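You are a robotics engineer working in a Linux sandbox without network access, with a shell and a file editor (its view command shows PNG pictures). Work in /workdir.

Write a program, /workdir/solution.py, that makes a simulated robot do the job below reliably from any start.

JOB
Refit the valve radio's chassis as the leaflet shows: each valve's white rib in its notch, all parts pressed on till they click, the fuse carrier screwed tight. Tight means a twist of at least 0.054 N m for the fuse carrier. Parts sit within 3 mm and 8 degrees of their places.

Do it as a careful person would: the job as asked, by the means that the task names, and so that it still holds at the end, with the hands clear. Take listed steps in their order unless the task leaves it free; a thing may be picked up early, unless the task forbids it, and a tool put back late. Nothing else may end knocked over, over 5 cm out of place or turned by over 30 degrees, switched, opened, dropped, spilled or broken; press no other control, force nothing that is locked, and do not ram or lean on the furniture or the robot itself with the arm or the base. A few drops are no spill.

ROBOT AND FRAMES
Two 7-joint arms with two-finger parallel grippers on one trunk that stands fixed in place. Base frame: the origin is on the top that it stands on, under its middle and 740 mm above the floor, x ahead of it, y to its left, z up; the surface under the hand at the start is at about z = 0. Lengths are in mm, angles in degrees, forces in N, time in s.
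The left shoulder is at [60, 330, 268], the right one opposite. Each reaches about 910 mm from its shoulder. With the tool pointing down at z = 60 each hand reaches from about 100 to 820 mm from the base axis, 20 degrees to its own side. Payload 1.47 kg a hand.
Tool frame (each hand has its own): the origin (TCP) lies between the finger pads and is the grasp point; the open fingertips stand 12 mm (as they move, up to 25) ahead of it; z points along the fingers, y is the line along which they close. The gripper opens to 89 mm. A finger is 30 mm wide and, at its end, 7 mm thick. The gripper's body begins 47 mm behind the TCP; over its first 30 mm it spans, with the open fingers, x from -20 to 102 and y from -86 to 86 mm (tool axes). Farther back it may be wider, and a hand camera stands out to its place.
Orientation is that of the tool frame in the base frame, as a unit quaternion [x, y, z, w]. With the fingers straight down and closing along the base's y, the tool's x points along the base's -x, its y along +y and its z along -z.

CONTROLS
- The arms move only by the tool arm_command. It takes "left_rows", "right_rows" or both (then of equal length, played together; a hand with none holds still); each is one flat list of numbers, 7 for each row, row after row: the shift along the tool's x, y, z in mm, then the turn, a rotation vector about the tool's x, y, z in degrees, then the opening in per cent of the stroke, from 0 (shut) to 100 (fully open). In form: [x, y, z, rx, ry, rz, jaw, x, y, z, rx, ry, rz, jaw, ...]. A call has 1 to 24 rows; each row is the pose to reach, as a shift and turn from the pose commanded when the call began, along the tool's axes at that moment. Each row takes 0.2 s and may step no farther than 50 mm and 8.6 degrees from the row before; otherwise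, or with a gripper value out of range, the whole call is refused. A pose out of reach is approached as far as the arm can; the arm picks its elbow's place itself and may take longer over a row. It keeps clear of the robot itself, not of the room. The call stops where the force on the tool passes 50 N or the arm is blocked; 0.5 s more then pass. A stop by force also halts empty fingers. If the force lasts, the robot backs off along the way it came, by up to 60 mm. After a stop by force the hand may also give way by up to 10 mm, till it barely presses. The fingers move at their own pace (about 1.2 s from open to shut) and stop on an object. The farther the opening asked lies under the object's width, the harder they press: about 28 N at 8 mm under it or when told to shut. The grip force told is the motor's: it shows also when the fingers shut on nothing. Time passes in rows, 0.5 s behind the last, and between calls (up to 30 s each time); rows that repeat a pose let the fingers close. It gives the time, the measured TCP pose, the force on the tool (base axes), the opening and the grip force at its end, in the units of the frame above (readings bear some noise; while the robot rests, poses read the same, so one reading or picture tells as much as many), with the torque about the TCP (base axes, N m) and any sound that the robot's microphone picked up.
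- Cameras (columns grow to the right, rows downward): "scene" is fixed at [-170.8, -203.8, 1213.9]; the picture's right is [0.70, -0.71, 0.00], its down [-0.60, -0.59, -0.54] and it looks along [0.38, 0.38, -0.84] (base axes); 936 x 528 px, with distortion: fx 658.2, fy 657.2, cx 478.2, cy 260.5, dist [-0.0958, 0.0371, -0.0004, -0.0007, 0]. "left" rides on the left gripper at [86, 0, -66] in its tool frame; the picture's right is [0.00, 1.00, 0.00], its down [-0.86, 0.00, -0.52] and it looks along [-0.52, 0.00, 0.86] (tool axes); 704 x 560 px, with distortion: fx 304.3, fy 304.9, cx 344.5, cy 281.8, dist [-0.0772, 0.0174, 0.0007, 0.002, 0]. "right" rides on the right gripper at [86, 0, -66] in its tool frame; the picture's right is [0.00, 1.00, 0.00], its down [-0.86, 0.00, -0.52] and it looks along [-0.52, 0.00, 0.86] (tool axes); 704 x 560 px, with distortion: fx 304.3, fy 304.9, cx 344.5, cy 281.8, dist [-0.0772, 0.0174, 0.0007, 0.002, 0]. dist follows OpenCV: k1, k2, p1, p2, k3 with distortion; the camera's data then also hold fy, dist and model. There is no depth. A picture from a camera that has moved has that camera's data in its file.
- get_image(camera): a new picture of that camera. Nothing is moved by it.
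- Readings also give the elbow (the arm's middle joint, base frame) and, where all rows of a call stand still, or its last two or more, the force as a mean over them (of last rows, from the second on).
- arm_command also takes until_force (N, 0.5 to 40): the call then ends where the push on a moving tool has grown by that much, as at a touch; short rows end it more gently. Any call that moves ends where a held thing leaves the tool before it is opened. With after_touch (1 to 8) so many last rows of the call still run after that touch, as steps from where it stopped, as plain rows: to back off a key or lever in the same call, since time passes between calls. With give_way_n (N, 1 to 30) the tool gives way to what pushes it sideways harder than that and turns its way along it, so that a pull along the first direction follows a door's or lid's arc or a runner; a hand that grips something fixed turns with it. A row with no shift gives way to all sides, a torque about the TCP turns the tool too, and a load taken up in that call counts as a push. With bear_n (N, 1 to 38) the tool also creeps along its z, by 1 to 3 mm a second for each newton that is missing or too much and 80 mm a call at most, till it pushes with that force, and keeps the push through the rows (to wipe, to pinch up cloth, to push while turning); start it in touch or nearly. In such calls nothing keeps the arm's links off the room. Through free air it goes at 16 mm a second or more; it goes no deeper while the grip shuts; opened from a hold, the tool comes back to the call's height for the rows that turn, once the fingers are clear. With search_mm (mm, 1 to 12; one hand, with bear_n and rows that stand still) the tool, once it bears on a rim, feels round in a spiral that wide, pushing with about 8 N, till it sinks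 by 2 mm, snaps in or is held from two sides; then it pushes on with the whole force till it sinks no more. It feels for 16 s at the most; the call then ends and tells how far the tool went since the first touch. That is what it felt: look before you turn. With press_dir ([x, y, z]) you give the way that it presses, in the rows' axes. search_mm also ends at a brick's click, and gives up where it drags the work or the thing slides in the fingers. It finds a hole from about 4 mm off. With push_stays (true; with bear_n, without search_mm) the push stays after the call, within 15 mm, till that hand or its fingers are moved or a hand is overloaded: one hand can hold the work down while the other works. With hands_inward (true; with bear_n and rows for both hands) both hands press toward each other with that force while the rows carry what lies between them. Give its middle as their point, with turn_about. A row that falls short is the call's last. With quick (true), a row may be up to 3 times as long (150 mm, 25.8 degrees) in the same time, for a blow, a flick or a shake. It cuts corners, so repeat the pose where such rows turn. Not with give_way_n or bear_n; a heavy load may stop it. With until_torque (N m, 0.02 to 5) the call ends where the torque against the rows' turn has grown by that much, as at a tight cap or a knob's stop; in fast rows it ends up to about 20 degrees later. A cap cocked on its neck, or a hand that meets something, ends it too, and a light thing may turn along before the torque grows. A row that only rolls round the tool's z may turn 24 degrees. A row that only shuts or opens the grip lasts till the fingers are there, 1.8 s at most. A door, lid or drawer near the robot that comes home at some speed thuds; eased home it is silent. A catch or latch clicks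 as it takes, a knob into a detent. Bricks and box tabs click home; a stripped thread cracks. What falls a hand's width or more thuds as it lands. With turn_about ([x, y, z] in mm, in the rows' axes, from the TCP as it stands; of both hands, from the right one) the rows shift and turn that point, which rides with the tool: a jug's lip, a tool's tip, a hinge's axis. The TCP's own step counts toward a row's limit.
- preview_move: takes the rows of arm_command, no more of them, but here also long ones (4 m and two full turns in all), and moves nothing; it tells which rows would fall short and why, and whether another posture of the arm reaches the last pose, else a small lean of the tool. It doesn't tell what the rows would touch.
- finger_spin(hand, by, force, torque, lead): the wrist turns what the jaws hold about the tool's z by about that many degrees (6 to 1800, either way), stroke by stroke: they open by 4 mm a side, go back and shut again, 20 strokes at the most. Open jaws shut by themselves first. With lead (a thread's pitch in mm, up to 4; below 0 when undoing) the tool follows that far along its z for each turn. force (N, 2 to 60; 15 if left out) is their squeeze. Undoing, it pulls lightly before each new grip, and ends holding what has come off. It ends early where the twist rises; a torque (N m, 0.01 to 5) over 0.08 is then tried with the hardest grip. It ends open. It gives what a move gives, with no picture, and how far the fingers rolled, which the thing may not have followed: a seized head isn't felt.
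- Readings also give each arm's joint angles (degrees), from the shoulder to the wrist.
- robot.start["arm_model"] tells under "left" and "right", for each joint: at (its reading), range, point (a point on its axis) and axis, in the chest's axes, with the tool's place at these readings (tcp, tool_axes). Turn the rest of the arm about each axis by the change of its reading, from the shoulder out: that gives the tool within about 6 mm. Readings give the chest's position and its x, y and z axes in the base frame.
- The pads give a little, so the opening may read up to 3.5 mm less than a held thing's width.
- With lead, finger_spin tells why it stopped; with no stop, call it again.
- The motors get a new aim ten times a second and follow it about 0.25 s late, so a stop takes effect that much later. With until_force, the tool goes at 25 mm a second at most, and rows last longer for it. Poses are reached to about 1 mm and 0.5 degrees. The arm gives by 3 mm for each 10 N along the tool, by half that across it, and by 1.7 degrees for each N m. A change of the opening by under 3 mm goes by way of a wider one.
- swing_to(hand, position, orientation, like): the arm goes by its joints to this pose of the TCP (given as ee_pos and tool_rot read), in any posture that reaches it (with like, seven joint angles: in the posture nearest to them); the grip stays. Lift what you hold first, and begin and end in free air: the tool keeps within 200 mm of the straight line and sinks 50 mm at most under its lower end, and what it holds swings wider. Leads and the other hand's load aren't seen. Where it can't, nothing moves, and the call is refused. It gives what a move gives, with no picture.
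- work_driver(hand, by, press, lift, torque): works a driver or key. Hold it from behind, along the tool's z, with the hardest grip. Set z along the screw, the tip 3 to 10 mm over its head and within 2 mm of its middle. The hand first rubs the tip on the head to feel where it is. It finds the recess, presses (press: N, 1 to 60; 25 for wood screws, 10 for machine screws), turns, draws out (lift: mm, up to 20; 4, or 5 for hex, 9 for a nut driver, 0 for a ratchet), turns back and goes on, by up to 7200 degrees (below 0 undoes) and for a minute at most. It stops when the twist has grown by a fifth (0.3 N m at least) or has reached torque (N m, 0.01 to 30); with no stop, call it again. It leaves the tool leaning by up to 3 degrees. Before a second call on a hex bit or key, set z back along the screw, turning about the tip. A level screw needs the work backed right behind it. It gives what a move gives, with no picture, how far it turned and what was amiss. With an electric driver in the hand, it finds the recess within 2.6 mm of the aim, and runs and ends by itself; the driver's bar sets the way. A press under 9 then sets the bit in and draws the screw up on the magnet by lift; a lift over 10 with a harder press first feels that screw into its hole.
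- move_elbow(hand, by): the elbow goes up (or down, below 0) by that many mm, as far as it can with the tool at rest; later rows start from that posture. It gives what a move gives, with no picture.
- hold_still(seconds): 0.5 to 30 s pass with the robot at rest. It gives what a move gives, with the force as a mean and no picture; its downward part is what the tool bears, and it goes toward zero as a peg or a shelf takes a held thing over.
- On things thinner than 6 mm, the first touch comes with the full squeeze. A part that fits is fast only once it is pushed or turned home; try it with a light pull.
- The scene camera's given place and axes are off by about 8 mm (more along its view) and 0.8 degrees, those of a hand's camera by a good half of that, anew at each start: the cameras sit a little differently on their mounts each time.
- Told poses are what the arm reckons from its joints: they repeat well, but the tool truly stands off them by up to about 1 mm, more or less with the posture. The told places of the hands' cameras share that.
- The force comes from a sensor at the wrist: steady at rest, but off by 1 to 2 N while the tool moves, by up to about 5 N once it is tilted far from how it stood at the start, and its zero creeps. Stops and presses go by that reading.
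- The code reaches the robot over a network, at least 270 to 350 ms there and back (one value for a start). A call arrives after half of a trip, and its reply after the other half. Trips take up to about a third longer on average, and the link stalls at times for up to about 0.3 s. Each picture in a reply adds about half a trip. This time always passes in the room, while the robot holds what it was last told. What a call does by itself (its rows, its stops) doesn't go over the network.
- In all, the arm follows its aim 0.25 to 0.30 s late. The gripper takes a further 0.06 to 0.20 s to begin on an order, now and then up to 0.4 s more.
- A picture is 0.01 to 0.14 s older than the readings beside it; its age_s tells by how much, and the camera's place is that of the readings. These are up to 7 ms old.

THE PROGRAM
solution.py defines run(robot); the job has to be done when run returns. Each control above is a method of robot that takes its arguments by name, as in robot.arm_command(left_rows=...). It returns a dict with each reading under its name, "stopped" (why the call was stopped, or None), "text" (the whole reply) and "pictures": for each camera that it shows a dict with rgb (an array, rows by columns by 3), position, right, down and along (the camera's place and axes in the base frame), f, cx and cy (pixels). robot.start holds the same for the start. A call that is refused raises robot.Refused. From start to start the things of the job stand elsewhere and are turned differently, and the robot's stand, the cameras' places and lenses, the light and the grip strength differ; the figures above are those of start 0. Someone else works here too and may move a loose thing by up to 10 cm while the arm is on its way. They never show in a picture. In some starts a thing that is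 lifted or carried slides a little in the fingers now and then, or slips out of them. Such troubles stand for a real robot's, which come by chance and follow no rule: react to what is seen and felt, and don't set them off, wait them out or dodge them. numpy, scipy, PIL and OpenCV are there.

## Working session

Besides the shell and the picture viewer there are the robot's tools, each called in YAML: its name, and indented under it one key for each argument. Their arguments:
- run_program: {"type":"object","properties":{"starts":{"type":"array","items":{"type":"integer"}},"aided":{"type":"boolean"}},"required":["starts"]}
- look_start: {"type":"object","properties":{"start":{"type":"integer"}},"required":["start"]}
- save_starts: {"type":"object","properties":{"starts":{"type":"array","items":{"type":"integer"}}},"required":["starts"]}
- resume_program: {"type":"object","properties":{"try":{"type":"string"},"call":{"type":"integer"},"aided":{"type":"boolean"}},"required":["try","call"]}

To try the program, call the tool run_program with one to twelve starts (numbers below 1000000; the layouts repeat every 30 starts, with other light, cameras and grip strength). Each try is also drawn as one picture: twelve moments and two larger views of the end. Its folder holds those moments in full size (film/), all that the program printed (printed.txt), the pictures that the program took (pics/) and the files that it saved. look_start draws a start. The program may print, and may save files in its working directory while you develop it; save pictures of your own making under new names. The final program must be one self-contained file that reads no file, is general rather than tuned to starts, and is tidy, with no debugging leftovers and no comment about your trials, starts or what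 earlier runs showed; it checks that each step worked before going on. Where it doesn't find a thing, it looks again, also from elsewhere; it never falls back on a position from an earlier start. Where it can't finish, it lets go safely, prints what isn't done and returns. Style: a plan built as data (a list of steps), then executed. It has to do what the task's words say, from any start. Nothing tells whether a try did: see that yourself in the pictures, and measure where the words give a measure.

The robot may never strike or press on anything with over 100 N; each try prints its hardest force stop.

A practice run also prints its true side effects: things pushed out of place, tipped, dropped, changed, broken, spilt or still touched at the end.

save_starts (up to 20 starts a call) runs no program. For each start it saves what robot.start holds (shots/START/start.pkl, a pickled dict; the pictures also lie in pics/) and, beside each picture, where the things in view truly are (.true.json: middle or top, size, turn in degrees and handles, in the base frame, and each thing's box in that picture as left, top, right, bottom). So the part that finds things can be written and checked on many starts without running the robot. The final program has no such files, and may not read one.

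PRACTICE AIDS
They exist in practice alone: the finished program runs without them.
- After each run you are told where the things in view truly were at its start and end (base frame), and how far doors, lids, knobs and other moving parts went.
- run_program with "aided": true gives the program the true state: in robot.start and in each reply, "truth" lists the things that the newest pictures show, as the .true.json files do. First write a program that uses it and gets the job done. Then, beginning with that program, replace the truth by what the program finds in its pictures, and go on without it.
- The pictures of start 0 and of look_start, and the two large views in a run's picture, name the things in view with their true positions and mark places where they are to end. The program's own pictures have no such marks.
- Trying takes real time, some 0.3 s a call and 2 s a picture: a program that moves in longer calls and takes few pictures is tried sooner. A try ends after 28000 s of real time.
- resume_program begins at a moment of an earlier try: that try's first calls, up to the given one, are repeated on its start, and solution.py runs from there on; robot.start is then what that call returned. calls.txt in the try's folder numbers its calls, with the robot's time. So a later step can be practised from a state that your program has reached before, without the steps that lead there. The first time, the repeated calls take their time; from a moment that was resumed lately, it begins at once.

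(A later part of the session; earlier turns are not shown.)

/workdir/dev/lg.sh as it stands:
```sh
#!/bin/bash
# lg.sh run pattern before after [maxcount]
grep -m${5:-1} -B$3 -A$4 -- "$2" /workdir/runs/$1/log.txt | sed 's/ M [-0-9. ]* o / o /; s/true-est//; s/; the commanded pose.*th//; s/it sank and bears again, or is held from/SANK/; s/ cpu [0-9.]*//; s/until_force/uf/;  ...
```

View /workdir/pics/t.png

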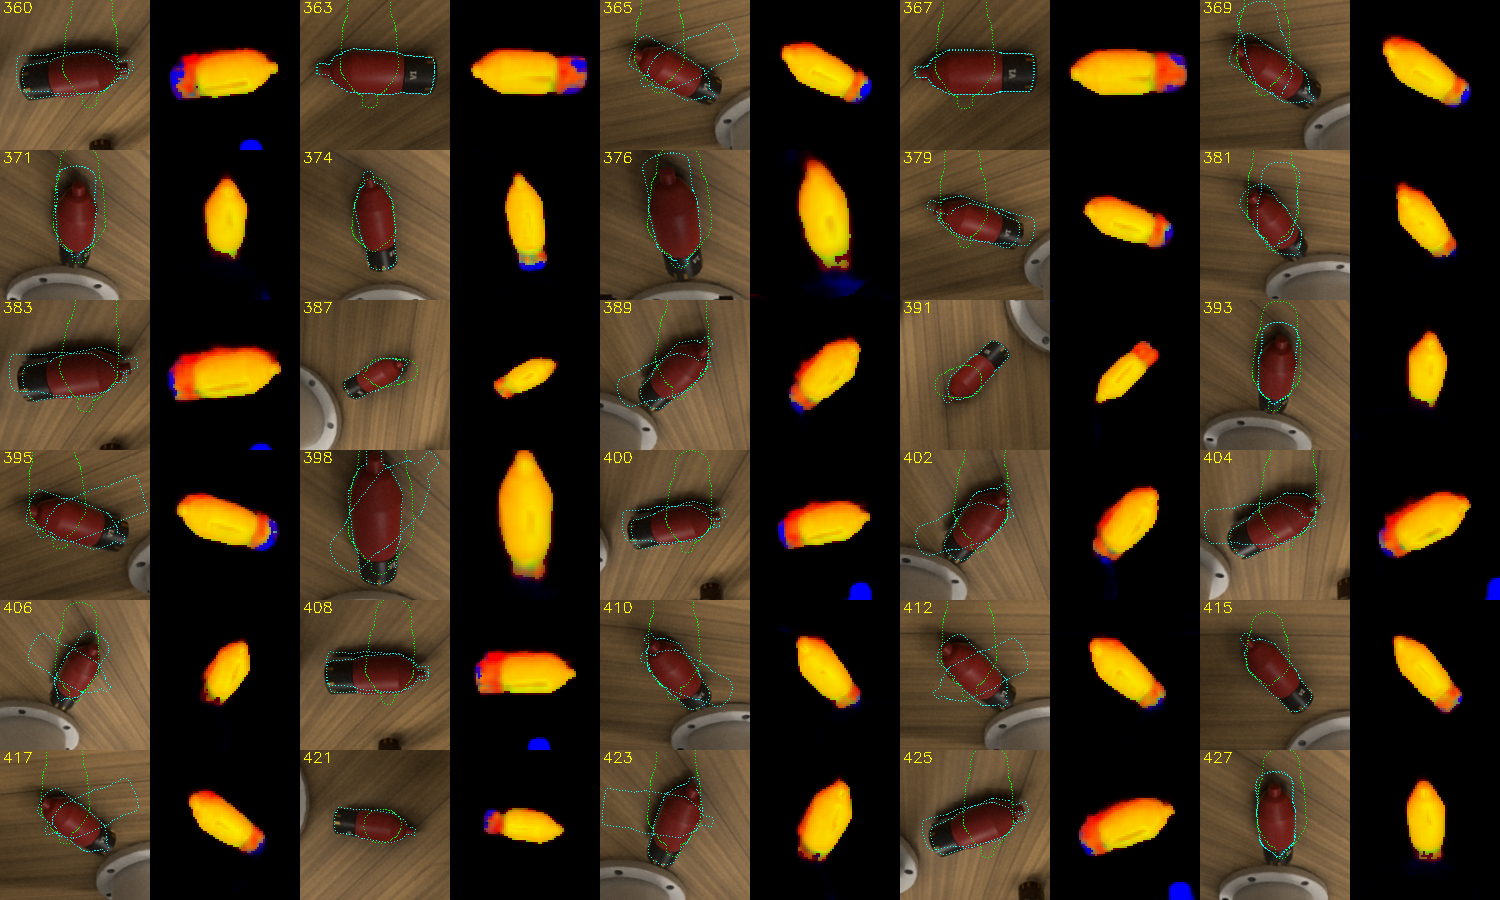

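```bash
cd /workdir/dev; cat net.py | cut -c1-260; cat lab3.py | cut -c1-260; ls -la ../data | head -30; cat packnet.py | cut -c1-200
```

```text
import numpy as np, cv2, pickle, glob, sys, time, os
from scipy.linalg.blas import sgemm
cv2.setNumThreads(1)
NOUT=18
# name: (taps, cin, cout)
SPEC={'stem':(1,48,16),'e1':(9,16,16),'d2':(1,64,24),'e2':(9,24,24),'d3':(1,96,32),'e3':(9,32,32),'d4':(1,128,44),'e4':(9,44,44),'f4':(9,44,44),
      'u3':(1,44,32),'g3':(9,32,32),'u2':(1,32,24),'g2':(9,24,24),'u1':(1,24,16),'g1':(9,16,16),'out':(1,16,NOUT)}
def init(rng):
    P={}
    for k,(t,a,b) in SPEC.items():
        P[k]=(rng.normal(size=(t,a,b))*np.sqrt((2 if t==1 and k[0]!='u' else .5)/(t*a))).astype('f4'); P[k+'b']=np.zeros(b,'f4')
    P['out']*=.2; P['outb'][0]=4; return P
def acc(c,a,b): sgemm(1.,b.T,a.T,1.,c.T,overwrite_c=1)
class Net:
    def __init__(s,P): s.P=P; s.G={k:np.zeros_like(v) for k,v in P.items()}
    def lin(s,k,x):
        W=s.P[k][0]; X=x.reshape(-1,x.shape[-1]); y=X@W; y+=s.P[k+'b']
        def back(g,need=True):
            g=g.reshape(-1,g.shape[-1]); s.G[k][0]+=X.T@g; s.G[k+'b']+=np.ones(len(g),'f4')@g
            return (g@W.T).reshape(x.shape) if need else None
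        return y.reshape(x.shape[:-1]+(-1,)),back
    def res(s,k,x,d=1):
        """x + conv(relu(x))"""
        H,Wd,c=x.shape; Wp=Wd+2*d; xp=np.zeros((H+2*d+1,Wp,c),'f4'); np.maximum(x,0,out=xp[d:d+H,d:d+Wd]); X=xp.reshape(-1,c); M=H*Wp; W=s.P[k]
        offs=[i*d*Wp+j*d for i in range(3) for j in range(3)]; y=np.empty((M,c),'f4'); y[:]=s.P[k+'b']
        for t,o in enumerate(offs): acc(y,X[o:o+M],W[t])
        def back(g):
            gp=np.zeros((H,Wp,c),'f4'); gp[:,:Wd]=g; gp=gp.reshape(-1,c); dX=np.zeros_like(X); s.G[k+'b']+=np.ones(M,'f4')@gp; Wt=np.ascontiguousarray(W.transpose(0,2,1))
            for t,o in enumerate(offs): s.G[k][t]+=X[o:o+M].T@gp; acc(dX[o:o+M],gp,Wt[t])
            r=dX.reshape(xp.shape)[d:d+H,d:d+Wd]*(x>0); r+=g; return r
        return x+y.reshape(H,Wp,c)[:,:Wd],back
    def run(s,x):
        H,W,_=x.shape; xp=np.pad(x,((1,1),(1,1),(0,0)),'edge'); col=np.lib.stride_tricks.sliding_window_view(xp,(4,4,3))[::2,::2,0].reshape(H//2,W//2,48)
        a,b0=s.lin('stem',col); a1,b1=s.res('e1',a); T=[]; skips=[a1]; a=a1
        for l in '234':
            h,w,c=a.shape; m=a>0; z=(a*m).reshape(h//2,2,w//2,2,c).transpose(0,2,1,3,4).reshape(h//2,w//2,4*c)
            z,bd=s.lin('d'+l,z); a,be=s.res('e'+l,z); T.append((m,bd,be)); skips.append(a)
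        a,bf=s.res('f4',a,2); U=[]
        for l in '321':
            m=a>0; z,bu=s.lin('u'+l,a*m); sk=skips[int(l)-1]; h,w,c=z.shape
            z=(sk.reshape(h,2,w,2,c)+z[:,None,:,None]).reshape(sk.shape); a,bg=s.res('g'+l,z); U.append((m,bu,bg))
        mo=a>0; y,bo=s.lin('out',a*mo)
        def back(g):
            g=bo(g)*mo; gs=[]
            for m,bu,bg in U[::-1]:
                g=bg(g); gs.append(g); g=bu(g[::2,::2]+g[1::2,::2]+g[::2,1::2]+g[1::2,1::2])*m
            g=bf(g)
            for (m,bd,be),gk in zip(T[::-1],gs[::-1]):
                g=bd(be(g)); h,w,c=g.shape; g=g.reshape(h,w,2,2,c//4).transpose(0,2,1,3,4).reshape(m.shape)*m; g+=gk
            b0(b1(g),False)
        return y,back
MIX=np.array([[.6,1.8,1.5],[.6,0,-3.],[.6,-1.8,1.5]],'f4')
def prep(rgb): return (np.log(rgb.astype('f4')+12)-np.array([4.7,4.5,4.2],'f4'))@MIX
def crops(d,rng,n,S=160):
    im=cv2.imdecode(d['jpg'],1)[...,::-1].astype('f4'); lab=cv2.imdecode(d['lab'],1); H,W=im.shape[:2]
    half=None
    for _ in range(n):
        if d['cen'] and rng.random()<.72:
            cen=np.array(d['cen']); w=np.array([1,1,1,1,1.5,1.7,.8,1,1.2,1.5,1.2,1.7,1.2,.8,.7])[cen[:,2].astype(int)]*cen[:,3]*np.where((cen[:,4]<4)&(cen[:,4]>.5),1,.05); u=cen[rng.choice(len(cen),p=w/w.sum())]; z=1+(u[4]>rng.uniform(1.5,2.1)); c=u[:2]+rng.un
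        else: c=rng.uniform((50,50),(W-50,H-50)); z=1+(d['plane'][int(c[1]//32),int(c[0]//32)]>rng.uniform(1.5,2.1))
        c=c.clip(55*z,(W-55*z,H-55*z)); sc=np.exp(rng.uniform(-.2,.25)); an=rng.uniform(0,6.284) if rng.random()<.5 else rng.normal(0,.2); A=sc*np.array([[np.cos(an),-np.sin(an)],[np.sin(an),np.cos(an)]])@np.diag([rng.choice((-1,1)),np.exp(rng.normal(0,.04))])
        if z==2 and half is None: half=cv2.resize(im,None,fx=.5,fy=.5,interpolation=cv2.INTER_AREA)
        x=cv2.warpAffine(im if z==1 else half,np.c_[A,(c+.5)/z-.5-A@np.full(2,(S-1)/2)],(S,S),flags=cv2.INTER_LINEAR|cv2.WARP_INVERSE_MAP,borderMode=cv2.BORDER_REPLICATE)
        y=cv2.warpAffine(lab,np.c_[2*z*A,c-z*A@np.full(2,(S-2)/2)],(S//2,S//2),flags=cv2.INTER_NEAREST|cv2.WARP_INVERSE_MAP)
        v=y[...,2]; q=(v.astype('i2')-1)//2/(10*z*sc); y[...,2]=np.where((v==0)|(q>2.5)|(y[...,0]>0)&(q<.42),0,2-v%2)
        r=rng.random()
        if r<.25: x=cv2.GaussianBlur(x,(0,0),rng.uniform(.4,1.1))
        elif r<.55: x=(x+rng.uniform(.3,1.2)*(x-cv2.GaussianBlur(x,(0,0),1))).clip(0,255)
        g=x@np.full((3,1),1/3,'f4'); x=(g+(x-g)*np.float32(np.exp(rng.normal(0,.1)))).clip(0,255)
        x=100*(x/100)**np.float32(np.exp(rng.normal(0,.08)))*np.exp(rng.normal(0,.2)+rng.normal(0,.05,3)).astype('f4')
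        x+=rng.standard_normal((S,S,1),dtype='f4')*np.float32(rng.uniform(0,4)/z*(rng.random()<.6))
        yield prep(x.clip(0,255)),y
def loss(y,t):
    z=y[...,:16]; z=np.exp(z-z.max(-1,keepdims=True)); p=z/(z@np.ones((16,1),'f4')); c=t[...,0].astype(int); ok=(t[...,2]>0).astype('f4'); fg=c>0
    w=ok*(1+2*cv2.dilate(fg.astype('u1'),np.ones((7,7)))).astype('f4'); pt=np.take_along_axis(p,c[...,None],-1); np.put_along_axis(p,c[...,None],pt-1,-1)
    g=np.empty_like(y); g[...,:16]=p*w[...,None]; e=y[...,16]-(t[...,1]/np.float32(127.5)-1); m=ok*fg; g[...,16]=(e*4).clip(-1,1)*m*1.5
    rb=(t[...,2]==2); pr=1/(1+np.exp(-y[...,17].clip(-30,30))); wr=ok*(1+3*((c>=9)&(c<=13)|rb)).astype('f4')*(1+.5*rb); g[...,17]=(pr-rb)*wr
    return g/np.float32(c.size),np.array([(-np.log(pt[...,0]+1e-9)*w).mean(),(abs(e)*m).sum(),m.sum(),((pt[...,0]<.5)*m).sum(),((pt[...,0]<.5)*ok*~fg).sum(),rb.sum(),(rb&(pr<.5)).sum(),(~rb&(pr>.5)&(ok>0)).sum()])
def ortho(G):
    X=G/(np.linalg.norm(G)+1e-12); tr=X.shape[0]>X.shape[1]; X=X.T if tr else X
    for _ in range(5): A=X@X.T; X=3.4445*X+(-4.775*A+2.0315*A@A)@X
    return X.T if tr else X
if __name__=='__main__':
    out,steps,lr0=sys.argv[1],int(sys.argv[2]),float(sys.argv[3]); rng=np.random.default_rng(int(time.time()))
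    P=init(rng); old=pickle.load(open(sys.argv[4],'rb')); P['outb'][17]=-5
    for k,v in old.items():
        if P[k].shape!=v.shape and k in SPEC: P[k]*=.3; P[k][:,v.shape[1]:,:v.shape[2]]=0
        P[k][tuple(slice(0,n) for n in v.shape)]=v
    N=Net(P)
    hold=set(eval(os.environ.get('HOLD','[]'))); D=[]; blob=open('/tmp/blob.bin','wb')
    for f in glob.glob('/workdir/data/*.pkl'):
        for d in pickle.load(open(f,'rb')):
            if d['n']%30 in hold: continue
            for key in('jpg','lab'): at=blob.tell(); blob.write(d[key].tobytes()); d[key]=(at,blob.tell())
            D.append(d)
    blob.close(); blob=np.memmap('/tmp/blob.bin','u1','r')
    for d in D:
        for key in('jpg','lab'): d[key]=blob[slice(*d[key])]
    pw=np.array([d.get('w',1.) for d in D]); pw/=pw.sum(); print(len(D),sum(v.size for v in P.values()),flush=True)
    M={k:np.zeros_like(v) for k,v in P.items()}; V={k:np.zeros_like(v) for k,v in P.items()}; pool=[]; st=0; t0=time.time()
    for it in range(1,steps+1):
        lr=lr0*min(1,it/100,(steps-it+1)/(.6*steps)+.01)
        while len(pool)<150: pool+=list(crops(D[rng.choice(len(D),p=pw)],rng,4))
        for _ in range(8):
            x,t=pool.pop(rng.integers(len(pool))); y,back=N.run(x); g,l=loss(y,t); back(g); st=st+l
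        for k in P:
            g=N.G[k]; M[k]=.93*M[k]+.07*g
            if k in SPEC and k!='out':
                u=(.93*M[k]+.07*g).reshape(-1,g.shape[-1]); P[k]*=np.float32(1-lr*.02); P[k]-=np.float32(lr)*ortho(u).reshape(g.shape)
            else: V[k]=.99*V[k]+.01*g*g; P[k]-=np.float32(lr*.3)*M[k]/(np.sqrt(V[k]/(1-.99**it))+1e-7)
            g[:]=0
        if it%250==0 or it==30:
            print(it,round(time.time()-t0),'loss %.4f h %.3f miss %.3f fp %.3f rib miss %.3f fp %.3f'%(st[0]/2000,st[1]/st[2]/2,st[3]/st[2],st[4]/st[2],st[6]/st[5],st[7]/st[5]),flush=True); st=0; pickle.dump(P,open(out,'wb'))
    pickle.dump(P,open(out,'wb'))
from lab2 import *
XY=np.eye(3)[:2]
SUNK={CAPACITOR:11.5,FUSE:10.5,LINK:7.5,**{k:9.5 for k in (BLUE,GOLD,RED,SILVER,BLACK)}}
def shift(w,T,fixed,off,R=2.5):
    """line the loose things up with the picture"""
    got=[]
    for u in T:
        if u[3] not in('loose','other'): continue
        u[1]=u[1]+off*(u[0] not in (KNOB,BLOCK) or u[3]=='other'); th=Thing(*u[:3])
        if 304/length(th.middle-w.position)>.95 and w.sees(th.middle[None])[0][0] and u[0] is not BLOCK:
            a=align(w,th,fixed,XY,R)
            if a and a[2]>.1 and abs(a[0]).max()<R-.1: u[1]=u[1]+np.r_[a[0],0]; got.append(a[0])
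    return got
def survey_data(n):
    D=[]; C=Chassis(); C.state=CAL[n]['state']; fixed=MAST+[prism(C.place((0,0,0)),PLATE_HALF,C.yaw,45)]; W=list(zip(cviews(n),views(n))); got=[]
    for w,p in W: got+=shift(w,[[*u,'loose'] for u in static_things(n) if u[0] not in (KNOB,BLOCK)],fixed,np.zeros(3),4)
    off=np.r_[np.median(got,0),0] if len(got)>5 else np.zeros(3)
    for w,p in W:
        T=[[*u,'loose'] for u in static_things(n)]; shift(w,T,fixed,off)
        lab,cen=render(w,[u[:3] for u in T],CAL[n]['state'][12:],ROOM[str(n)]['leaf'],np.r_[label_balls(p),MASTB],(*p['tcp'],p['opening'][p['hand']]),[(C.place((*m,0)),r,t) for m,r,t in STUBS]); D.append(pack(w,lab,cen,n))
    print(n,off,len(got),flush=True); pickle.dump(D,open(f'/workdir/data/s{n}.pkl','wb'))
def run_data(run,show=None):
    n=int(run.split('start')[1]); R=records(run); got={h:[] for h in HANDS}; D=[]; ims=[]
    for r in R:
        if r['phase']=='pick' and not r['held'] and r['eye'][0][2]<240:
            T,C,odd=scene(r,n); u=min(T,key=lambda u:length(u[1]-r['tcp'][0]))
            if u[0] is not KNOB: got[r['hand']]+=shift(rview(r),[u],MAST,np.zeros(3),5)
    offs={h:np.r_[np.median(got[h],0),0] if len(got[h])>3 else np.zeros(3) for h in HANDS}; last=None; prev=None
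    for r in R:
        T,C,odd=scene(r,n); w=rview(r,r['found']>0); fixed=MAST+[prism(C.place((0,0,0)),PLATE_HALF,C.yaw,45)]; op=r['opening'][r['hand']]
        if odd: continue
        (p0,A0),(p1,A1)=r['told_eye'],(w.position,w.axes); Rm=A1@A0.T; fix=lambda p:p1+Rm@(p-p0); tp,tA=fix(r['tcp'][0]),Rm@r['tcp'][1]
        shift(w,T,fixed,offs[r['hand']]); balls=label_balls(r); own=length(balls[:,:3]-r['tcp'][0])<200; balls[own,:3]=p1+(balls[own,:3]-p0)@Rm.T
        covered=[u[1] for u in T if u[3]=='fitted']; stubs=[(C.place((*m,0)),rr,t) for m,rr,t in STUBS]; stubs=[s for s in stubs if not any(length((s[0]-f)[:2])<4 for f in covered)]
        def draw():
            th=[(*u[:3],(lambda P,z,s=SUNK[u[0]]:z<s) if u[3]=='fitted' and u[0] in SUNK else None) for u in T]
            wt=[6 if u[3]=='held' or length((u[1]-tp)[:2])<30 else .5 if u[3]=='fitted' else 1 for u in T]
            return render(w,th,r['state'][12:],r['leaflet'],np.r_[balls,MASTB],(tp,tA,op),stubs,wt)
        for i,u in enumerate(T):
            if u[3]=='held':
                if any(u[0] is k for k in (KNOB,*COILS)) and length(u[1]-r['held'][1])<1e-6: pass
                else: u[1]=u[1]+offs[r['hand']]
                f=fix(u[1]); f=f-tA[:,1]*((f-tp)@tA[:,1]); u[1]=f; lab,_=draw(); inst=render.inst.copy(); grown=cv2.dilate(((inst==i)&(lab[...,2]>0)).astype('u1'),np.ones((3,3)))
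                def mask(P,N):
                    px=w.project(P); c,rw=px.round().clip(0,w.size-1).astype(int).T; y=abs((P-tp)@tA[:,1]); z=(P-tp)@tA[:,2]
                    return (grown[rw,c]>0)&((y<op/2-1.5)|(z>fingertip(op)+3))
                B=turn(2,bearing(tA[:,1])-90).T[:2]*np.array([[1],[.4]]); a=align(w,Thing(*u[:3]),fixed,B,3,mask)
                if a and a[2]>.07 and abs(a[0]).max()<2.9: u[1]=u[1]+a[0]@B
        lab,cen=draw(); d=pack(w,lab,cen,n); near=[length((u[1]-tp)[:2])<30 for u in T]
        d['w']=.6 if r['phase']=='survey' else 1.; d['up']=True; D.append(d)
        if show and r['call'] in show: ims.append(overlay(w.rgb,lab)[110:500,150:540])
    print(run,len(R),len(D),offs,flush=True)
    if show: return ims
    pickle.dump(D,open(f'/workdir/data/r{run}.pkl','wb'))
if __name__=='__main__':
    for a in sys.argv[1:]: survey_data(int(a)) if a.isdigit() else run_data(a)
total 547592
drwxr-xr-x  3 agent agent     4096 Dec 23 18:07 .
drwxr-xr-x 11 agent agent     4096 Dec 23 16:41 ..
drwxr-xr-x  2 agent agent    36864 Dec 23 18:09 held
-rw-r--r--  1 agent agent 37687385 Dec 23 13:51 r011_start25.pkl
-rw-r--r--  1 agent agent 46235434 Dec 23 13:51 r011_start8.pkl
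-rw-r--r--  1 agent agent 26141154 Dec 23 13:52 r012_start100.pkl
-rw-r--r--  1 agent agent 41058973 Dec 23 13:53 r012_start101.pkl
-rw-r--r--  1 agent agent 30316487 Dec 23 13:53 r012_start102.pkl
-rw-r--r--  1 agent agent 43439404 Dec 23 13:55 r012_start90.pkl
-rw-r--r--  1 agent agent 26761814 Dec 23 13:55 r012_start91.pkl
-rw-r--r--  1 agent agent 33950405 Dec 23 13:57 r012_start92.pkl
-rw-r--r--  1 agent agent 27775778 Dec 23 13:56 r012_start93.pkl
-rw-r--r--  1 agent agent 12583042 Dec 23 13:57 r012_start94.pkl
-rw-r--r--  1 agent agent 41507998 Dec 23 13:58 r012_start95.pkl
-rw-r--r--  1 agent agent 28239806 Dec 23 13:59 r012_start96.pkl
-rw-r--r--  1 agent agent  5330090 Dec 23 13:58 r012_start97.pkl
-rw-r--r--  1 agent agent 25317694 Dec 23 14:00 r012_start99.pkl
-rw-r--r--  1 agent agent  4213733 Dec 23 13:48 s0.pkl
-rw-r--r--  1 agent agent  4802728 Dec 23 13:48 s1.pkl
-rw-r--r--  1 agent agent  4705001 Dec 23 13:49 s10.pkl
-rw-r--r--  1 agent agent  4002007 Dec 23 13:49 s11.pkl
-rw-r--r--  1 agent agent  4154466 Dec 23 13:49 s12.pkl
-rw-r--r--  1 agent agent  5030933 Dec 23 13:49 s13.pkl
-rw-r--r--  1 agent agent  3444228 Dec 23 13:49 s14.pkl
-rw-r--r--  1 agent agent  4814702 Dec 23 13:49 s15.pkl
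-rw-r--r--  1 agent agent  4530222 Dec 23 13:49 s16.pkl
-rw-r--r--  1 agent agent  4785522 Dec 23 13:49 s17.pkl
-rw-r--r--  1 agent agent  4209378 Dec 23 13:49 s18.pkl
-rw-r--r--  1 agent agent  4594386 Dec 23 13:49 s19.pkl
import pickle,sys,zlib,base64,numpy as np
sys.path.insert(0,'/workdir/dev'); from net import SPEC
P=pickle.load(open(sys.argv[1],'rb')); L=int(sys.argv[2]); b=b''
for k,(t,i,o) in SPEC.items():
    W=P[k]; lv=L*(4 if k in('stem','out') else 1); sc=np.maximum(np.sqrt((W**2).mean((0,1)))*3/lv,abs(W).max((0,1))/127).astype('<f2')
    b+=sc.tobytes()+P[k+'b'].astype('<f2').tobytes()+(W/sc.astype('f4')).round().clip(-127,127).astype('i1').tobytes()
z=zlib.compressobj(9,8,15,9,zlib.Z_HUFFMAN_ONLY); s=base64.b85encode(z.compress(b)+z.flush()).decode()
items=[f'"{k}": {v}' for k,v in SPEC.items()]; rows=[', '.join(items[i:i+4]) for i in range(0,len(items),4)]
open('/workdir/src/y_net.py','w').write('\n\n# ---------------------------------------------------------------- the network\'s layers: taps, inputs, outputs; its weights\n\nNETWORK_SHAPE = {\n    '+',
```

```bash
cd /workdir; grep -il "slip\|thud\|left the tool\|leaves the tool" runs/*/log.txt; grep -i -h "slipped\|thud" runs/0[12]*/log.txt | cut -c1-220 | head -20; W=200 dev/lg.sh 021_start97 "slipped" 8 26 1; cat dev/lab2.py | cut -c1-250
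```

```text
runs/007_start68/log.txt
runs/012_start90/log.txt
runs/021_start97/log.txt
TROUBLE the fuse carrier has slipped out of the fingers
trouble: the square filter can has slipped out of the fingers
 249 swing r 613.6 [135.3 41.0 186.4] F [-0.4 0.2 -0.3] o 34.5 0.1 
 250 arm_c r 615.3 [135.5 41.0 186.4] F [-0.6 0.1 -0.1] o 41.6 0.1 
 251 look r chassis 70/97 [ 0.1 -0.7 0.1] target [-0.7 -0.7 0.0] yaw -0.6 tilt 0 doubt 0.8 trust 4.0
 252 arm_c r 618.8 [135.9 42.2 84.7] F [-0.6 -0.1 0.0] o 41.6 0.0 
 253 look r chassis 0/38 target [-0.6 -0.4 0.0] yaw -1.6 tilt 0 doubt 0.4 trust 4.0
 254 arm_c r 622.8 {'uf': 4} [135.8 42.2 42.3] F [-0.4 0.2 0.1] o 41.6 0.0 
 255 arm_c r 624.5 [135.8 42.2 42.5] F [-0.5 0.0 0.5] o 31.3 27.7 
 256 arm_c r 626.8 [135.9 43.5 141.7] F [-1.2 1.1 0.0] o 18.4 0.0 the held thing left the tool; the comman
trouble: the square filter can has slipped out of the fingers
 257 swing r 630.2 [ 165.0 -196.8 230.9] F [-0.4 -0.8 -0.1] o 18.4 0.1 
 258 look r chassis 54/69 [ 0.1 -0.5 0.0] 
 259 swing r 634.9 [348.9 325.2 255.4] F [-0.8 0.0 0.4] o 18.4 0.0 
 260 look r chassis 136/190 [0.0 0.0 0.2] 
 261 swing r 638.7 [381.7 -48.9 304.9] F [-0.5 0.0 0.0] o 18.4 0.0 
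 262 swing r 641.4 [ 499.3 -304.1 269.3] F [-0.7 0.1 0.0] o 18.4 0.0 
 263 look r chassis 0/24 
 264 swing r 647.0 [175.0 -76.5 272.5] F [-0.7 0.4 0.4] o 18.4 0.1 
 265 look r chassis 205/240 [ 0.2 -0.2 0.5] 
== pick square filter can right [118.3 -90.6 0.0] pitch 0 cost 14 standing
 266 swing r 650.3 [118.1 -90.3 186.6] F [-0.7 -0.1 0.2] o 18.4 0.0 
 267 arm_c r 652.4 [118.3 -90.3 186.3] F [-0.5 0.1 -0.1] o 41.6 0.2 
 268 look r chassis 0/24 target [-0.5 -1.0 0.0] yaw -0.7 tilt 0 doubt 0.8 trust 4.0
 269 arm_c r 655.9 [117.9 -90.3 84.8] F [-0.7 0.5 0.3] o 41.6 0.0 
 270 look r chassis 0/12 target [-1.9 -0.2 0.0] yaw -2.4 tilt 0 doubt 0.5 trust 4.0
 271 arm_c r 660.0 {'uf': 4} [116.6 -90.5 42.3] F [-0.5 -0.1 -0.1] o 41.6 0.1 
 272 arm_c r 661.7 [116.7 -90.5 42.5] F [-0.5 -0.1 0.3] o 30.8 28.0 
 273 arm_c r 664.2 [116.8 -90.8 186.3] F [-0.7 0.0 -0.4] o 30.8 27.8 
== fit square filter can [301.6 174.6 44.9] tcp z 87.2
 274 swing r 666.6 [301.7 174.7 183.1] F [-0.5 -0.1 -0.3] o 30.8 27.6 
 275 look r chassis 148/193 [ 0.3 0.0 -0.1] held (tool) [-1.1 0.3 0.2] yaw 0.1 tilt 0
 276 arm_c r 670.6 {'uf': 4} [301.4 174.7 131.9] F [-0.6 0.1 -0.3] o 30.8 28.4 
 277 arm_c r 675.2 {'uf': 4} [301.8 174.8 92.0] F [-0.4 0.1 0.4] o 30.8 28.3 TOUCH
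 278 arm_c r 681.5 {'bear_n': 8, 'search_mm': 3} [301.4 173.4 87.2] F [-0.3 -0.2 0.9] o 30.8 27.1 SANK the right went: [-0.8, -1.7, -4.7] heard: snap
 279 arm_c r 683.0 [301.4 173.4 87.1] F [-0.5 0.0 -0.1] o 41.2 0.0 
 280 arm_c r 684.8 [301.7 173.5 183.6] F [-0.6 0.1 -0.1] o 41.2 0.1 
from rec import *
def tpose(t):
    k=kind_of(t['name']); c=np.array(t['centre'],float)
    A=turn(2,t['yaw']-90*(k.symmetry==1)) if t['tilt']<45 else turn(2,t['yaw']-90)@turn(1,90)
    return k,c-A[:,2]*k.height/2,A
def scene(r,n):
    """things in a record: [kind, foot, axes, state]"""
    C=Chassis(); C.state=r['state']; T=[]; S=static_things(n%30); odd=False
    for t in r['truth']:
        if 'chassis' in t['name']: continue
        k,f,A=tpose(t); T.append([k,f,A,'loose' if f[2]<3 or t['tilt']>45 else 'other']); odd|=6<t['tilt']<84 or t['tilt']>96
    def add(k,f,A,st):
        if not any(u[0] is k and length(u[1]-f)<15 for u in T): T.append([k,f,A,st])
    late=[KNOB,*COILS,BLOCK]; full=len(r['truth'])>=16
    if r['phase']=='survey':
        for k,f,A in S:
            if k is BLOCK or full and k in late: add(k,f,A,'loose')
    else:
        for i,f,A,trust,doubt,seen in r['loose']:
            k=KINDS[i]; s=[u for u in S if u[0] is k and length(u[1]-f)<(5 if k is not BLOCK else 15)]
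            if (k is BLOCK or full and k in late) and (s or trust>3.9 and k is KNOB): add(*(s[0] if s else (k,f,A)),'loose')
        if not any(u[0] is BLOCK for u in T): add(*[u for u in S if u[0] is BLOCK][0],'loose')
    for i,seat in r['fitted']:
        k=KINDS[i]; f=C.place(seat); add(k,f,turn(2,C.yaw-90*(k.symmetry==1)),'')
        for u in T:
            if u[0] is k and length(u[1]-f)<3: u[1]=f; u[3]='fitted'
    if r['held']:
        i,f,A=r['held']; add(KINDS[i],f,A,'')
        for u in T:
            if u[0] is KINDS[i] and length(u[1]-f)<15: u[3]='held'
    return T,C,odd
def crop(w,p,half=70,z=3):
    c=w.project(p); M=np.array([[z,0,-z*(c[0]-half)+(z-1)/2],[0,z,-z*(c[1]-half)+(z-1)/2]]); return cv2.warpAffine((w.rgb*1.5).clip(0,255).astype('u1'),M,(2*half*z,)*2,flags=cv2.INTER_CUBIC),lambda P:(w.project(P)@M[:,:2].T+M[:,2])
class Geo(Sighting):
    def __init__(s,view,fixed): s.view,s.fixed=view,fixed
def align(w,th,fixed,basis,R=4.,mask=None):
    """shift along two directions that puts the outline on the picture's edges"""
    g=Geo(w,fixed); P,N=g.contour(th); ok=g.in_sight(P) if mask is None else mask(P,N)
    if ok.sum()<15: return None
    P,N=P[ok],N[ok]; px=w.project(P); J=np.stack([((w.project(P+e)-px)*N).sum(-1) for e in basis],-1); win=abs(J).sum(1).max()*R+2; st=np.arange(-win,win,.25)
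    pr=tone(sample(w.smooth,px[:,None]+N[:,None]*st[:,None])); G=length(pr[:,6:]-pr[:,:-6]); G=G/(G+.25); st=st[3:-3]
    d=np.stack(np.meshgrid(*[np.arange(-R,R+.01,.125)]*2),-1).reshape(-1,2); i=((d@J.T-st[0])*4).round().astype(int).clip(0,len(st)-1)
    S=G[np.arange(len(P)),i].mean(1); b=S.argmax(); return d[b],S[b],S[b]-np.median(S)
RUNS=sorted(os.path.basename(x) for x in glob.glob('/workdir/runs/01[12]_start*'))
```

```bash
cd /workdir/dev; cat exp.sh exp_head.py ed.py rec.py | cut -c1-260; cat lab0.py | cut -c1-200; sed -n '60,$p' labels.py | cut -c1-300; ls -la w*.pkl; ls /tmp/*.log 2>/dev/null; tail -3 /tmp/train*.log 2>/dev/null
```

```text
#!/bin/bash
cd /workdir; cat src/a_head.py src/b_arm.py src/c_move.py dev/exp_head.py - > solution.py; python3 -m py_compile solution.py

np.set_printoptions(precision=1, suppress=True, linewidth=200, floatmode='fixed')
class X:
    def __init__(s, robot, hand):
        s.A = Arms(robot); s.h = hand; s.r = robot; s.p0, s.R0 = s.A.pose(hand); s.F0 = s.A.force(hand); s.A.jaw[hand] = s.A.opening(hand) - 12 if robot.start[hand + '_finger_force'] > 5 else s.A.opening(hand)
    def show(s, tag):
        A, h = s.A, s.h; p, R = A.pose(h); o = A.reply
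        ex = [l[:90] for l in o['text'].split('\n') if l and not re.match(r'(time|left_|right_|chest|head pan|(left|right) joints allow|stopped in|truth)', l)]
        print(tag, p - s.p0, 'rot', spin_of(R @ s.R0.T), 'F', A.force(h) - s.F0, 'M', *o[h + '_moment'], 'o', o[h + '_opening'], o[h + '_finger_force'], (o['stopped'] or '')[-60:-30], *ex)
    def to(s, d, yaw=0, **k):
        s.A.move(s.h, s.p0 + d, turn(2, yaw) @ s.R0, **k); s.show(f'to{d}{yaw or ""}{k or ""}')
    def push(s, f, dwell=3, yaw=None, **k):
        down = -s.A.aim[s.h][1][2]; s.A.move(s.h, axes=None if yaw is None else turn(2, yaw) @ s.R0, dwell=dwell, bear_n=f, press_dir=down.tolist(), **k); s.show(f'push{f}{"" if yaw is None else " yaw%d" % yaw}{k or ""}')
    def jaw(s, j): s.A.move(s.h, jaw=j); s.show(f'jaw{j}')
def sub(path, old, new, count=1):
    path='/workdir/'+path; s=open(path).read()
    assert s.count(old)>=1, (path, old[:60])
    open(path,'w').write(s.replace(old,new,count))
def between(path, a, b, new):
    path='/workdir/'+path; s=open(path).read(); i=s.index(a); j=s.index(b,i) if b else len(s)
    open(path,'w').write(s[:i]+new+s[j:])
from labels import *
def records(run):
    f=open(f'/workdir/runs/{run}/rec.pkl','rb'); R=[]
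    while True:
        try: R.append(pickle.load(f))
        except (EOFError,pickle.UnpicklingError): break
    files=sorted(glob.glob(f'/workdir/runs/{run}/pics/*.png'),key=lambda x:int(os.path.basename(x).split('_')[0])); idx={}
    for x in files:
        if not os.path.exists(x[:-4]+'.json'): continue
        j=json.load(open(x[:-4]+'.json')); idx.setdefault(os.path.basename(x).split('_')[1][:-4],[]).append((np.array(j['position']),int(os.path.basename(x).split('_')[0]),x))
    for r in R:
        c=[(abs(k-r['call']),x) for p,k,x in idx[r['hand']] if length(p-r['pic']['position'])<.3]; r['file']=min(c)[1] if c else None
    return [r for r in R if r['file']]
def rview(r,true=False):
    p=dict(r['pic']); p['rgb']=cv2.imread(r['file'])[...,::-1].copy(); w=View(r['hand'],p,screens(r),r['state'][Chassis.SLOTS[r['hand']]]); w.position,w.axes=r['eye'] if true else r['told_eye']; return w
PAL=np.array([(0,0,0),(150,90,40),(200,0,255),(255,255,0),(0,255,0),(255,255,255),(255,150,150),(255,128,0),(0,255,255),(0,80,255),(200,160,0),(255,0,0),(170,170,200),(255,0,160),(0,160,130),(120,200,80)],'u1')
def shown(w,layers,crop=(slice(170,470),slice(200,500))):
    ch,h=segment(layers,w.rgb); L=cv2.resize(ch.argmax(-1).astype('u1'),None,fx=2,fy=2,interpolation=0); a=(w.rgb*1.4).clip(0,255).astype('u1'); b=a//2; b[L>0]=PAL[L[L>0]]; return [a[crop],b[crop]]
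if __name__=='__main__':
    layers=unpack_network(); R=records(sys.argv[1]); ims=[]
    for c in map(int,sys.argv[2:]):
        r=[r for r in R if r['call']==c][0]; ims+=shown(rview(r),layers)
    save(sheet(ims,6))
from core import *
CAL=pickle.load(open('cal.pkl','rb')); LEAF=json.load(open('leaf.json'))
def cviews(n):
    W=[]
    for p,cam in zip(views(n),CAL[n]['cams']):
        w=View(p['hand'],p,screens(p),CAL[n]['state'][Chassis.SLOTS[p['hand']]]); w.position,w.axes=cam; W.append(w)
    return W
def med(W,grid,maxang=52):
    S=[]
    for w in W:
        px=w.project(grid); ok=w.clear(px)&(-unit(grid-w.position)[...,2]>np.cos(np.radians(maxang)))
        if ok.any(): S.append(np.where(ok[...,None],sample(w.smooth,px),np.nan).astype('f2'))
    import warnings; warnings.simplefilter('ignore')
    if not S: return np.zeros(grid.shape,'f4')
    S=np.sort(np.array(S),0); k=(~np.isnan(S[...,:1])).sum(0,keepdims=True); return np.nan_to_num(np.take_along_axis(S,np.maximum(k-1,0)//2+0*S[:1].astype(bool),0)[0]).astype('f4')
if __name__=='__main__':
  for n in range(30):
    W=cviews(n); y=LEAF[str(n)][1]
    out={z:med(W,level_grid((-80,y-560),(720,y+640),2,z),60) for z in (17,34)}
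    pickle.dump(out,open(f'/tmp/mos{n}.pkl','wb'))
def static_things(n):
    T=[]
    for t in PARTS[str(n)]:
        if t['tilt']: k=kind_of(t['name']); A=turn(2,t['yaw']-90)@turn(1,90); T.append((k,np.array(t['centre'])-A[:,2]*k.height/2,A))
        else: T.append(truth_pose(t))
    return T
-rw-r--r-- 1 agent agent 258047 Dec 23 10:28 w1.pkl
-rw-r--r-- 1 agent agent 258047 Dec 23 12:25 w2.pkl
-rw-r--r-- 1 agent agent 331612 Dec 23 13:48 w3.pkl
-rw-r--r-- 1 agent agent 331612 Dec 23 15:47 w4.pkl
/tmp/l1.log
/tmp/l2.log
/tmp/t13.log
/tmp/train1.log
/tmp/train2.log
/tmp/train3.log
/tmp/train4.log
```

```bash
cd /workdir/dev; head -4 /tmp/train4.log; tail -4 /tmp/train4.log; nproc; free -m | head -2; which gcc cc g++ clang tcc; grep -n "" net.py | sed -n '52,58p' | cut -c240-500; W=230 ./lg.sh 021_start121 "POP" 9 3 2;  W=230 ./lg.sh 021_start141 "POP" 9 3 2
```

```text
3066 82550
30 4 loss 0.0590 h 0.163 miss 0.365 fp 0.201 rib miss 0.677 fp 0.239
250 37 loss 0.3003 h 0.144 miss 0.269 fp 0.200 rib miss 0.723 fp 0.300
500 70 loss 0.3579 h 0.143 miss 0.275 fp 0.197 rib miss 0.786 fp 0.296
39250 6293 loss 0.1840 h 0.098 miss 0.136 fp 0.095 rib miss 0.537 fp 0.393
39500 6341 loss 0.1670 h 0.095 miss 0.127 fp 0.096 rib miss 0.534 fp 0.383
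39750 6383 loss 0.1752 h 0.096 miss 0.135 fp 0.098 rib miss 0.538 fp 0.403
40000 6423 loss 0.1757 h 0.095 miss 0.134 fp 0.091 rib miss 0.539 fp 0.386
2
               total        used        free      shared  buff/cache   available
Mem:            3984         386        3237          13         606        3597







 554 arm_c r 1209.0 [ 330.0 -180.8 192.5] F [ 0.1 0.4 -0.9] o 32.3 27.2 
== fit silver valve [415.0 171.4 44.7] tcp z 104.9
 555 swing r 1215.1 [414.8 170.9 200.7] F [ 0.1 0.2 -0.6] o 32.3 26.8 
 556 look r chassis 184/216 [ 1.3 -0.2 0.5] held (tool) [ 0.1 1.1 -4.5] yaw -8.7 tilt 0
 557 arm_c r 1220.4 {'uf': 4} [416.3 170.4 120.6] F [ 0.4 0.5 -0.8] o 32.3 26.5 
 558 arm_c r 1222.0 {'uf': 4} [415.4 171.5 117.9] F [-0.4 0.1 0.4] o 32.3 27.1 TOUCH
 559 arm_c r 1227.5 {'bear_n': 8, 'search_mm': 3} [414.0 171.1 109.8] F [0.3 1.2 0.3] o 32.3 26.3 SANK the right went: [-1.4, -0.2, -7.9] heard: snap
 560 arm_c r 1229.0 [414.0 171.1 109.7] F [ 0.1 0.2 -0.2] o 43.2 0.0 heard: pop
 561 arm_c r 1231.0 [414.3 170.9 200.4] F [ 0.5 0.4 -0.5] o 43.2 0.0 
POP ['silver valve']
 562 look r chassis 174/217 [ 0.9 -0.1 -0.0] target [-0.0 0.6 0.3] yaw -7.9 tilt 0 doubt 0.0 trust 0.0 UNSEEN
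== pick silver valve right [415.1 171.4 44.7] pitch 0 cost 9 standing
 563 swing r 1234.9 [414.7 171.2 236.6] F [ 0.6 0.1 -0.2] o 43.2 0.1 
--
 641 arm_c l 1401.9 {'uf': 4} [ 218.0 -180.9 63.4] F [-1.7 0.1 -0.4] o 49.6 0.0 
 642 arm_c l 1404.2 [ 217.9 -179.8 63.6] F [-1.6 -0.2 -0.1] o 38.4 26.8 
 643 arm_c l 1406.8 [ 217.8 -180.2 207.1] F [-1.6 0.3 -0.4] o 38.4 27.1 
== fit screening can [352.1 114.4 44.8] tcp z 108.2
 644 swing l 1409.6 [350.4 115.5 228.3] F [-1.2 0.7 -0.4] o 38.4 26.8 
 645 look l chassis 139/177 [-0.3 -0.6 0.1] held (tool) [ 0.9 -0.5 -0.9] tilt 1
 646 arm_c l 1413.8 {'uf': 4} [350.3 115.6 189.0] F [-1.6 0.7 -0.3] o 38.4 26.8 
 647 arm_c l 1419.5 {'uf': 4} [350.5 116.6 130.0] F [-1.2 0.4 -1.0] o 38.4 26.9 
 648 arm_c l 1421.8 {'uf': 4} [350.7 116.0 118.5] F [-1.6 0.6 -0.2] o 38.4 27.7 TOUCH heard: pop
POP ['gold valve']
 649 arm_c l 1426.0 {'bear_n': 6, 'search_mm': 3} [350.1 118.0 108.8] F [0.0 3.1 0.2] o 38.4 27.0 SANK the left went: [-1.5, 2.8, -9.3] heard: snap
trouble: the valve under the can has come loose
 650 arm_c l 1428.2 [350.2 116.9 229.1] F [-1.5 0.7 -0.5] o 38.4 26.6 heard: pop
 551 arm_c l 1243.6 [598.0 -84.2 63.2] F [-0.4 0.6 1.7] o 38.0 27.4 
 552 arm_c l 1246.1 [598.1 -83.1 207.1] F [0.0 0.4 0.9] o 38.0 26.8 
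== fit screening can [375.6 282.6 45.3] tcp z 108.5
 553 swing l 1249.0 [367.2 32.7 305.0] F [-0.1 0.6 0.9] o 38.0 27.6 
 554 swing l 1251.7 [379.2 282.5 228.3] F [-0.2 0.4 0.6] o 37.6 28.3 
 555 look l chassis 140/184 [-0.4 1.0 -0.1] held (tool) [-4.5 0.4 -2.1] tilt 5
 556 arm_c l 1254.9 {'uf': 4} [378.5 283.3 189.7] F [0.1 0.6 1.0] o 37.6 27.4 
 557 arm_c l 1260.6 {'uf': 4} [379.1 283.4 130.6] F [-0.1 0.7 0.8] o 37.6 27.9 heard: pop
 558 arm_c l 1262.7 {'uf': 4} [378.3 283.2 118.4] F [-0.5 0.5 1.2] o 37.6 27.8 TOUCH
POP ['red valve']
 559 arm_c l 1265.5 {'bear_n': 6, 'search_mm': 3} [377.9 282.5 112.4] F [-0.6 0.9 1.4] o 37.6 27.7 SANK the left went: [-0.9, -0.7, -5.6]
 560 arm_c l 1275.8 {'bear_n': 8, 'search_mm': 3} [373.5 283.0 110.9] F [-0.5 0.0 0.7] o 37.6 26.9 SANK the left went: [-4.6, 0.3, -1.5] heard: snap
trouble: the valve under the can has come loosewhich: no gcc in (/usr/local/sbin:/usr/local/bin:/usr/sbin:/usr/bin:/sbin:/bin)
which: no cc in (/usr/local/sbin:/usr/local/bin:/usr/sbin:/usr/bin:/sbin:/bin)
which: no g++ in (/usr/local/sbin:/usr/local/bin:/usr/sbin:/usr/bin:/sbin:/bin)
which: no clang in (/usr/local/sbin:/usr/local/bin:/usr/sbin:/usr/bin:/sbin:/bin)
which: no tcc in (/usr/local/sbin:/usr/local/bin:/usr/sbin:/usr/bin:/sbin:/bin)
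```

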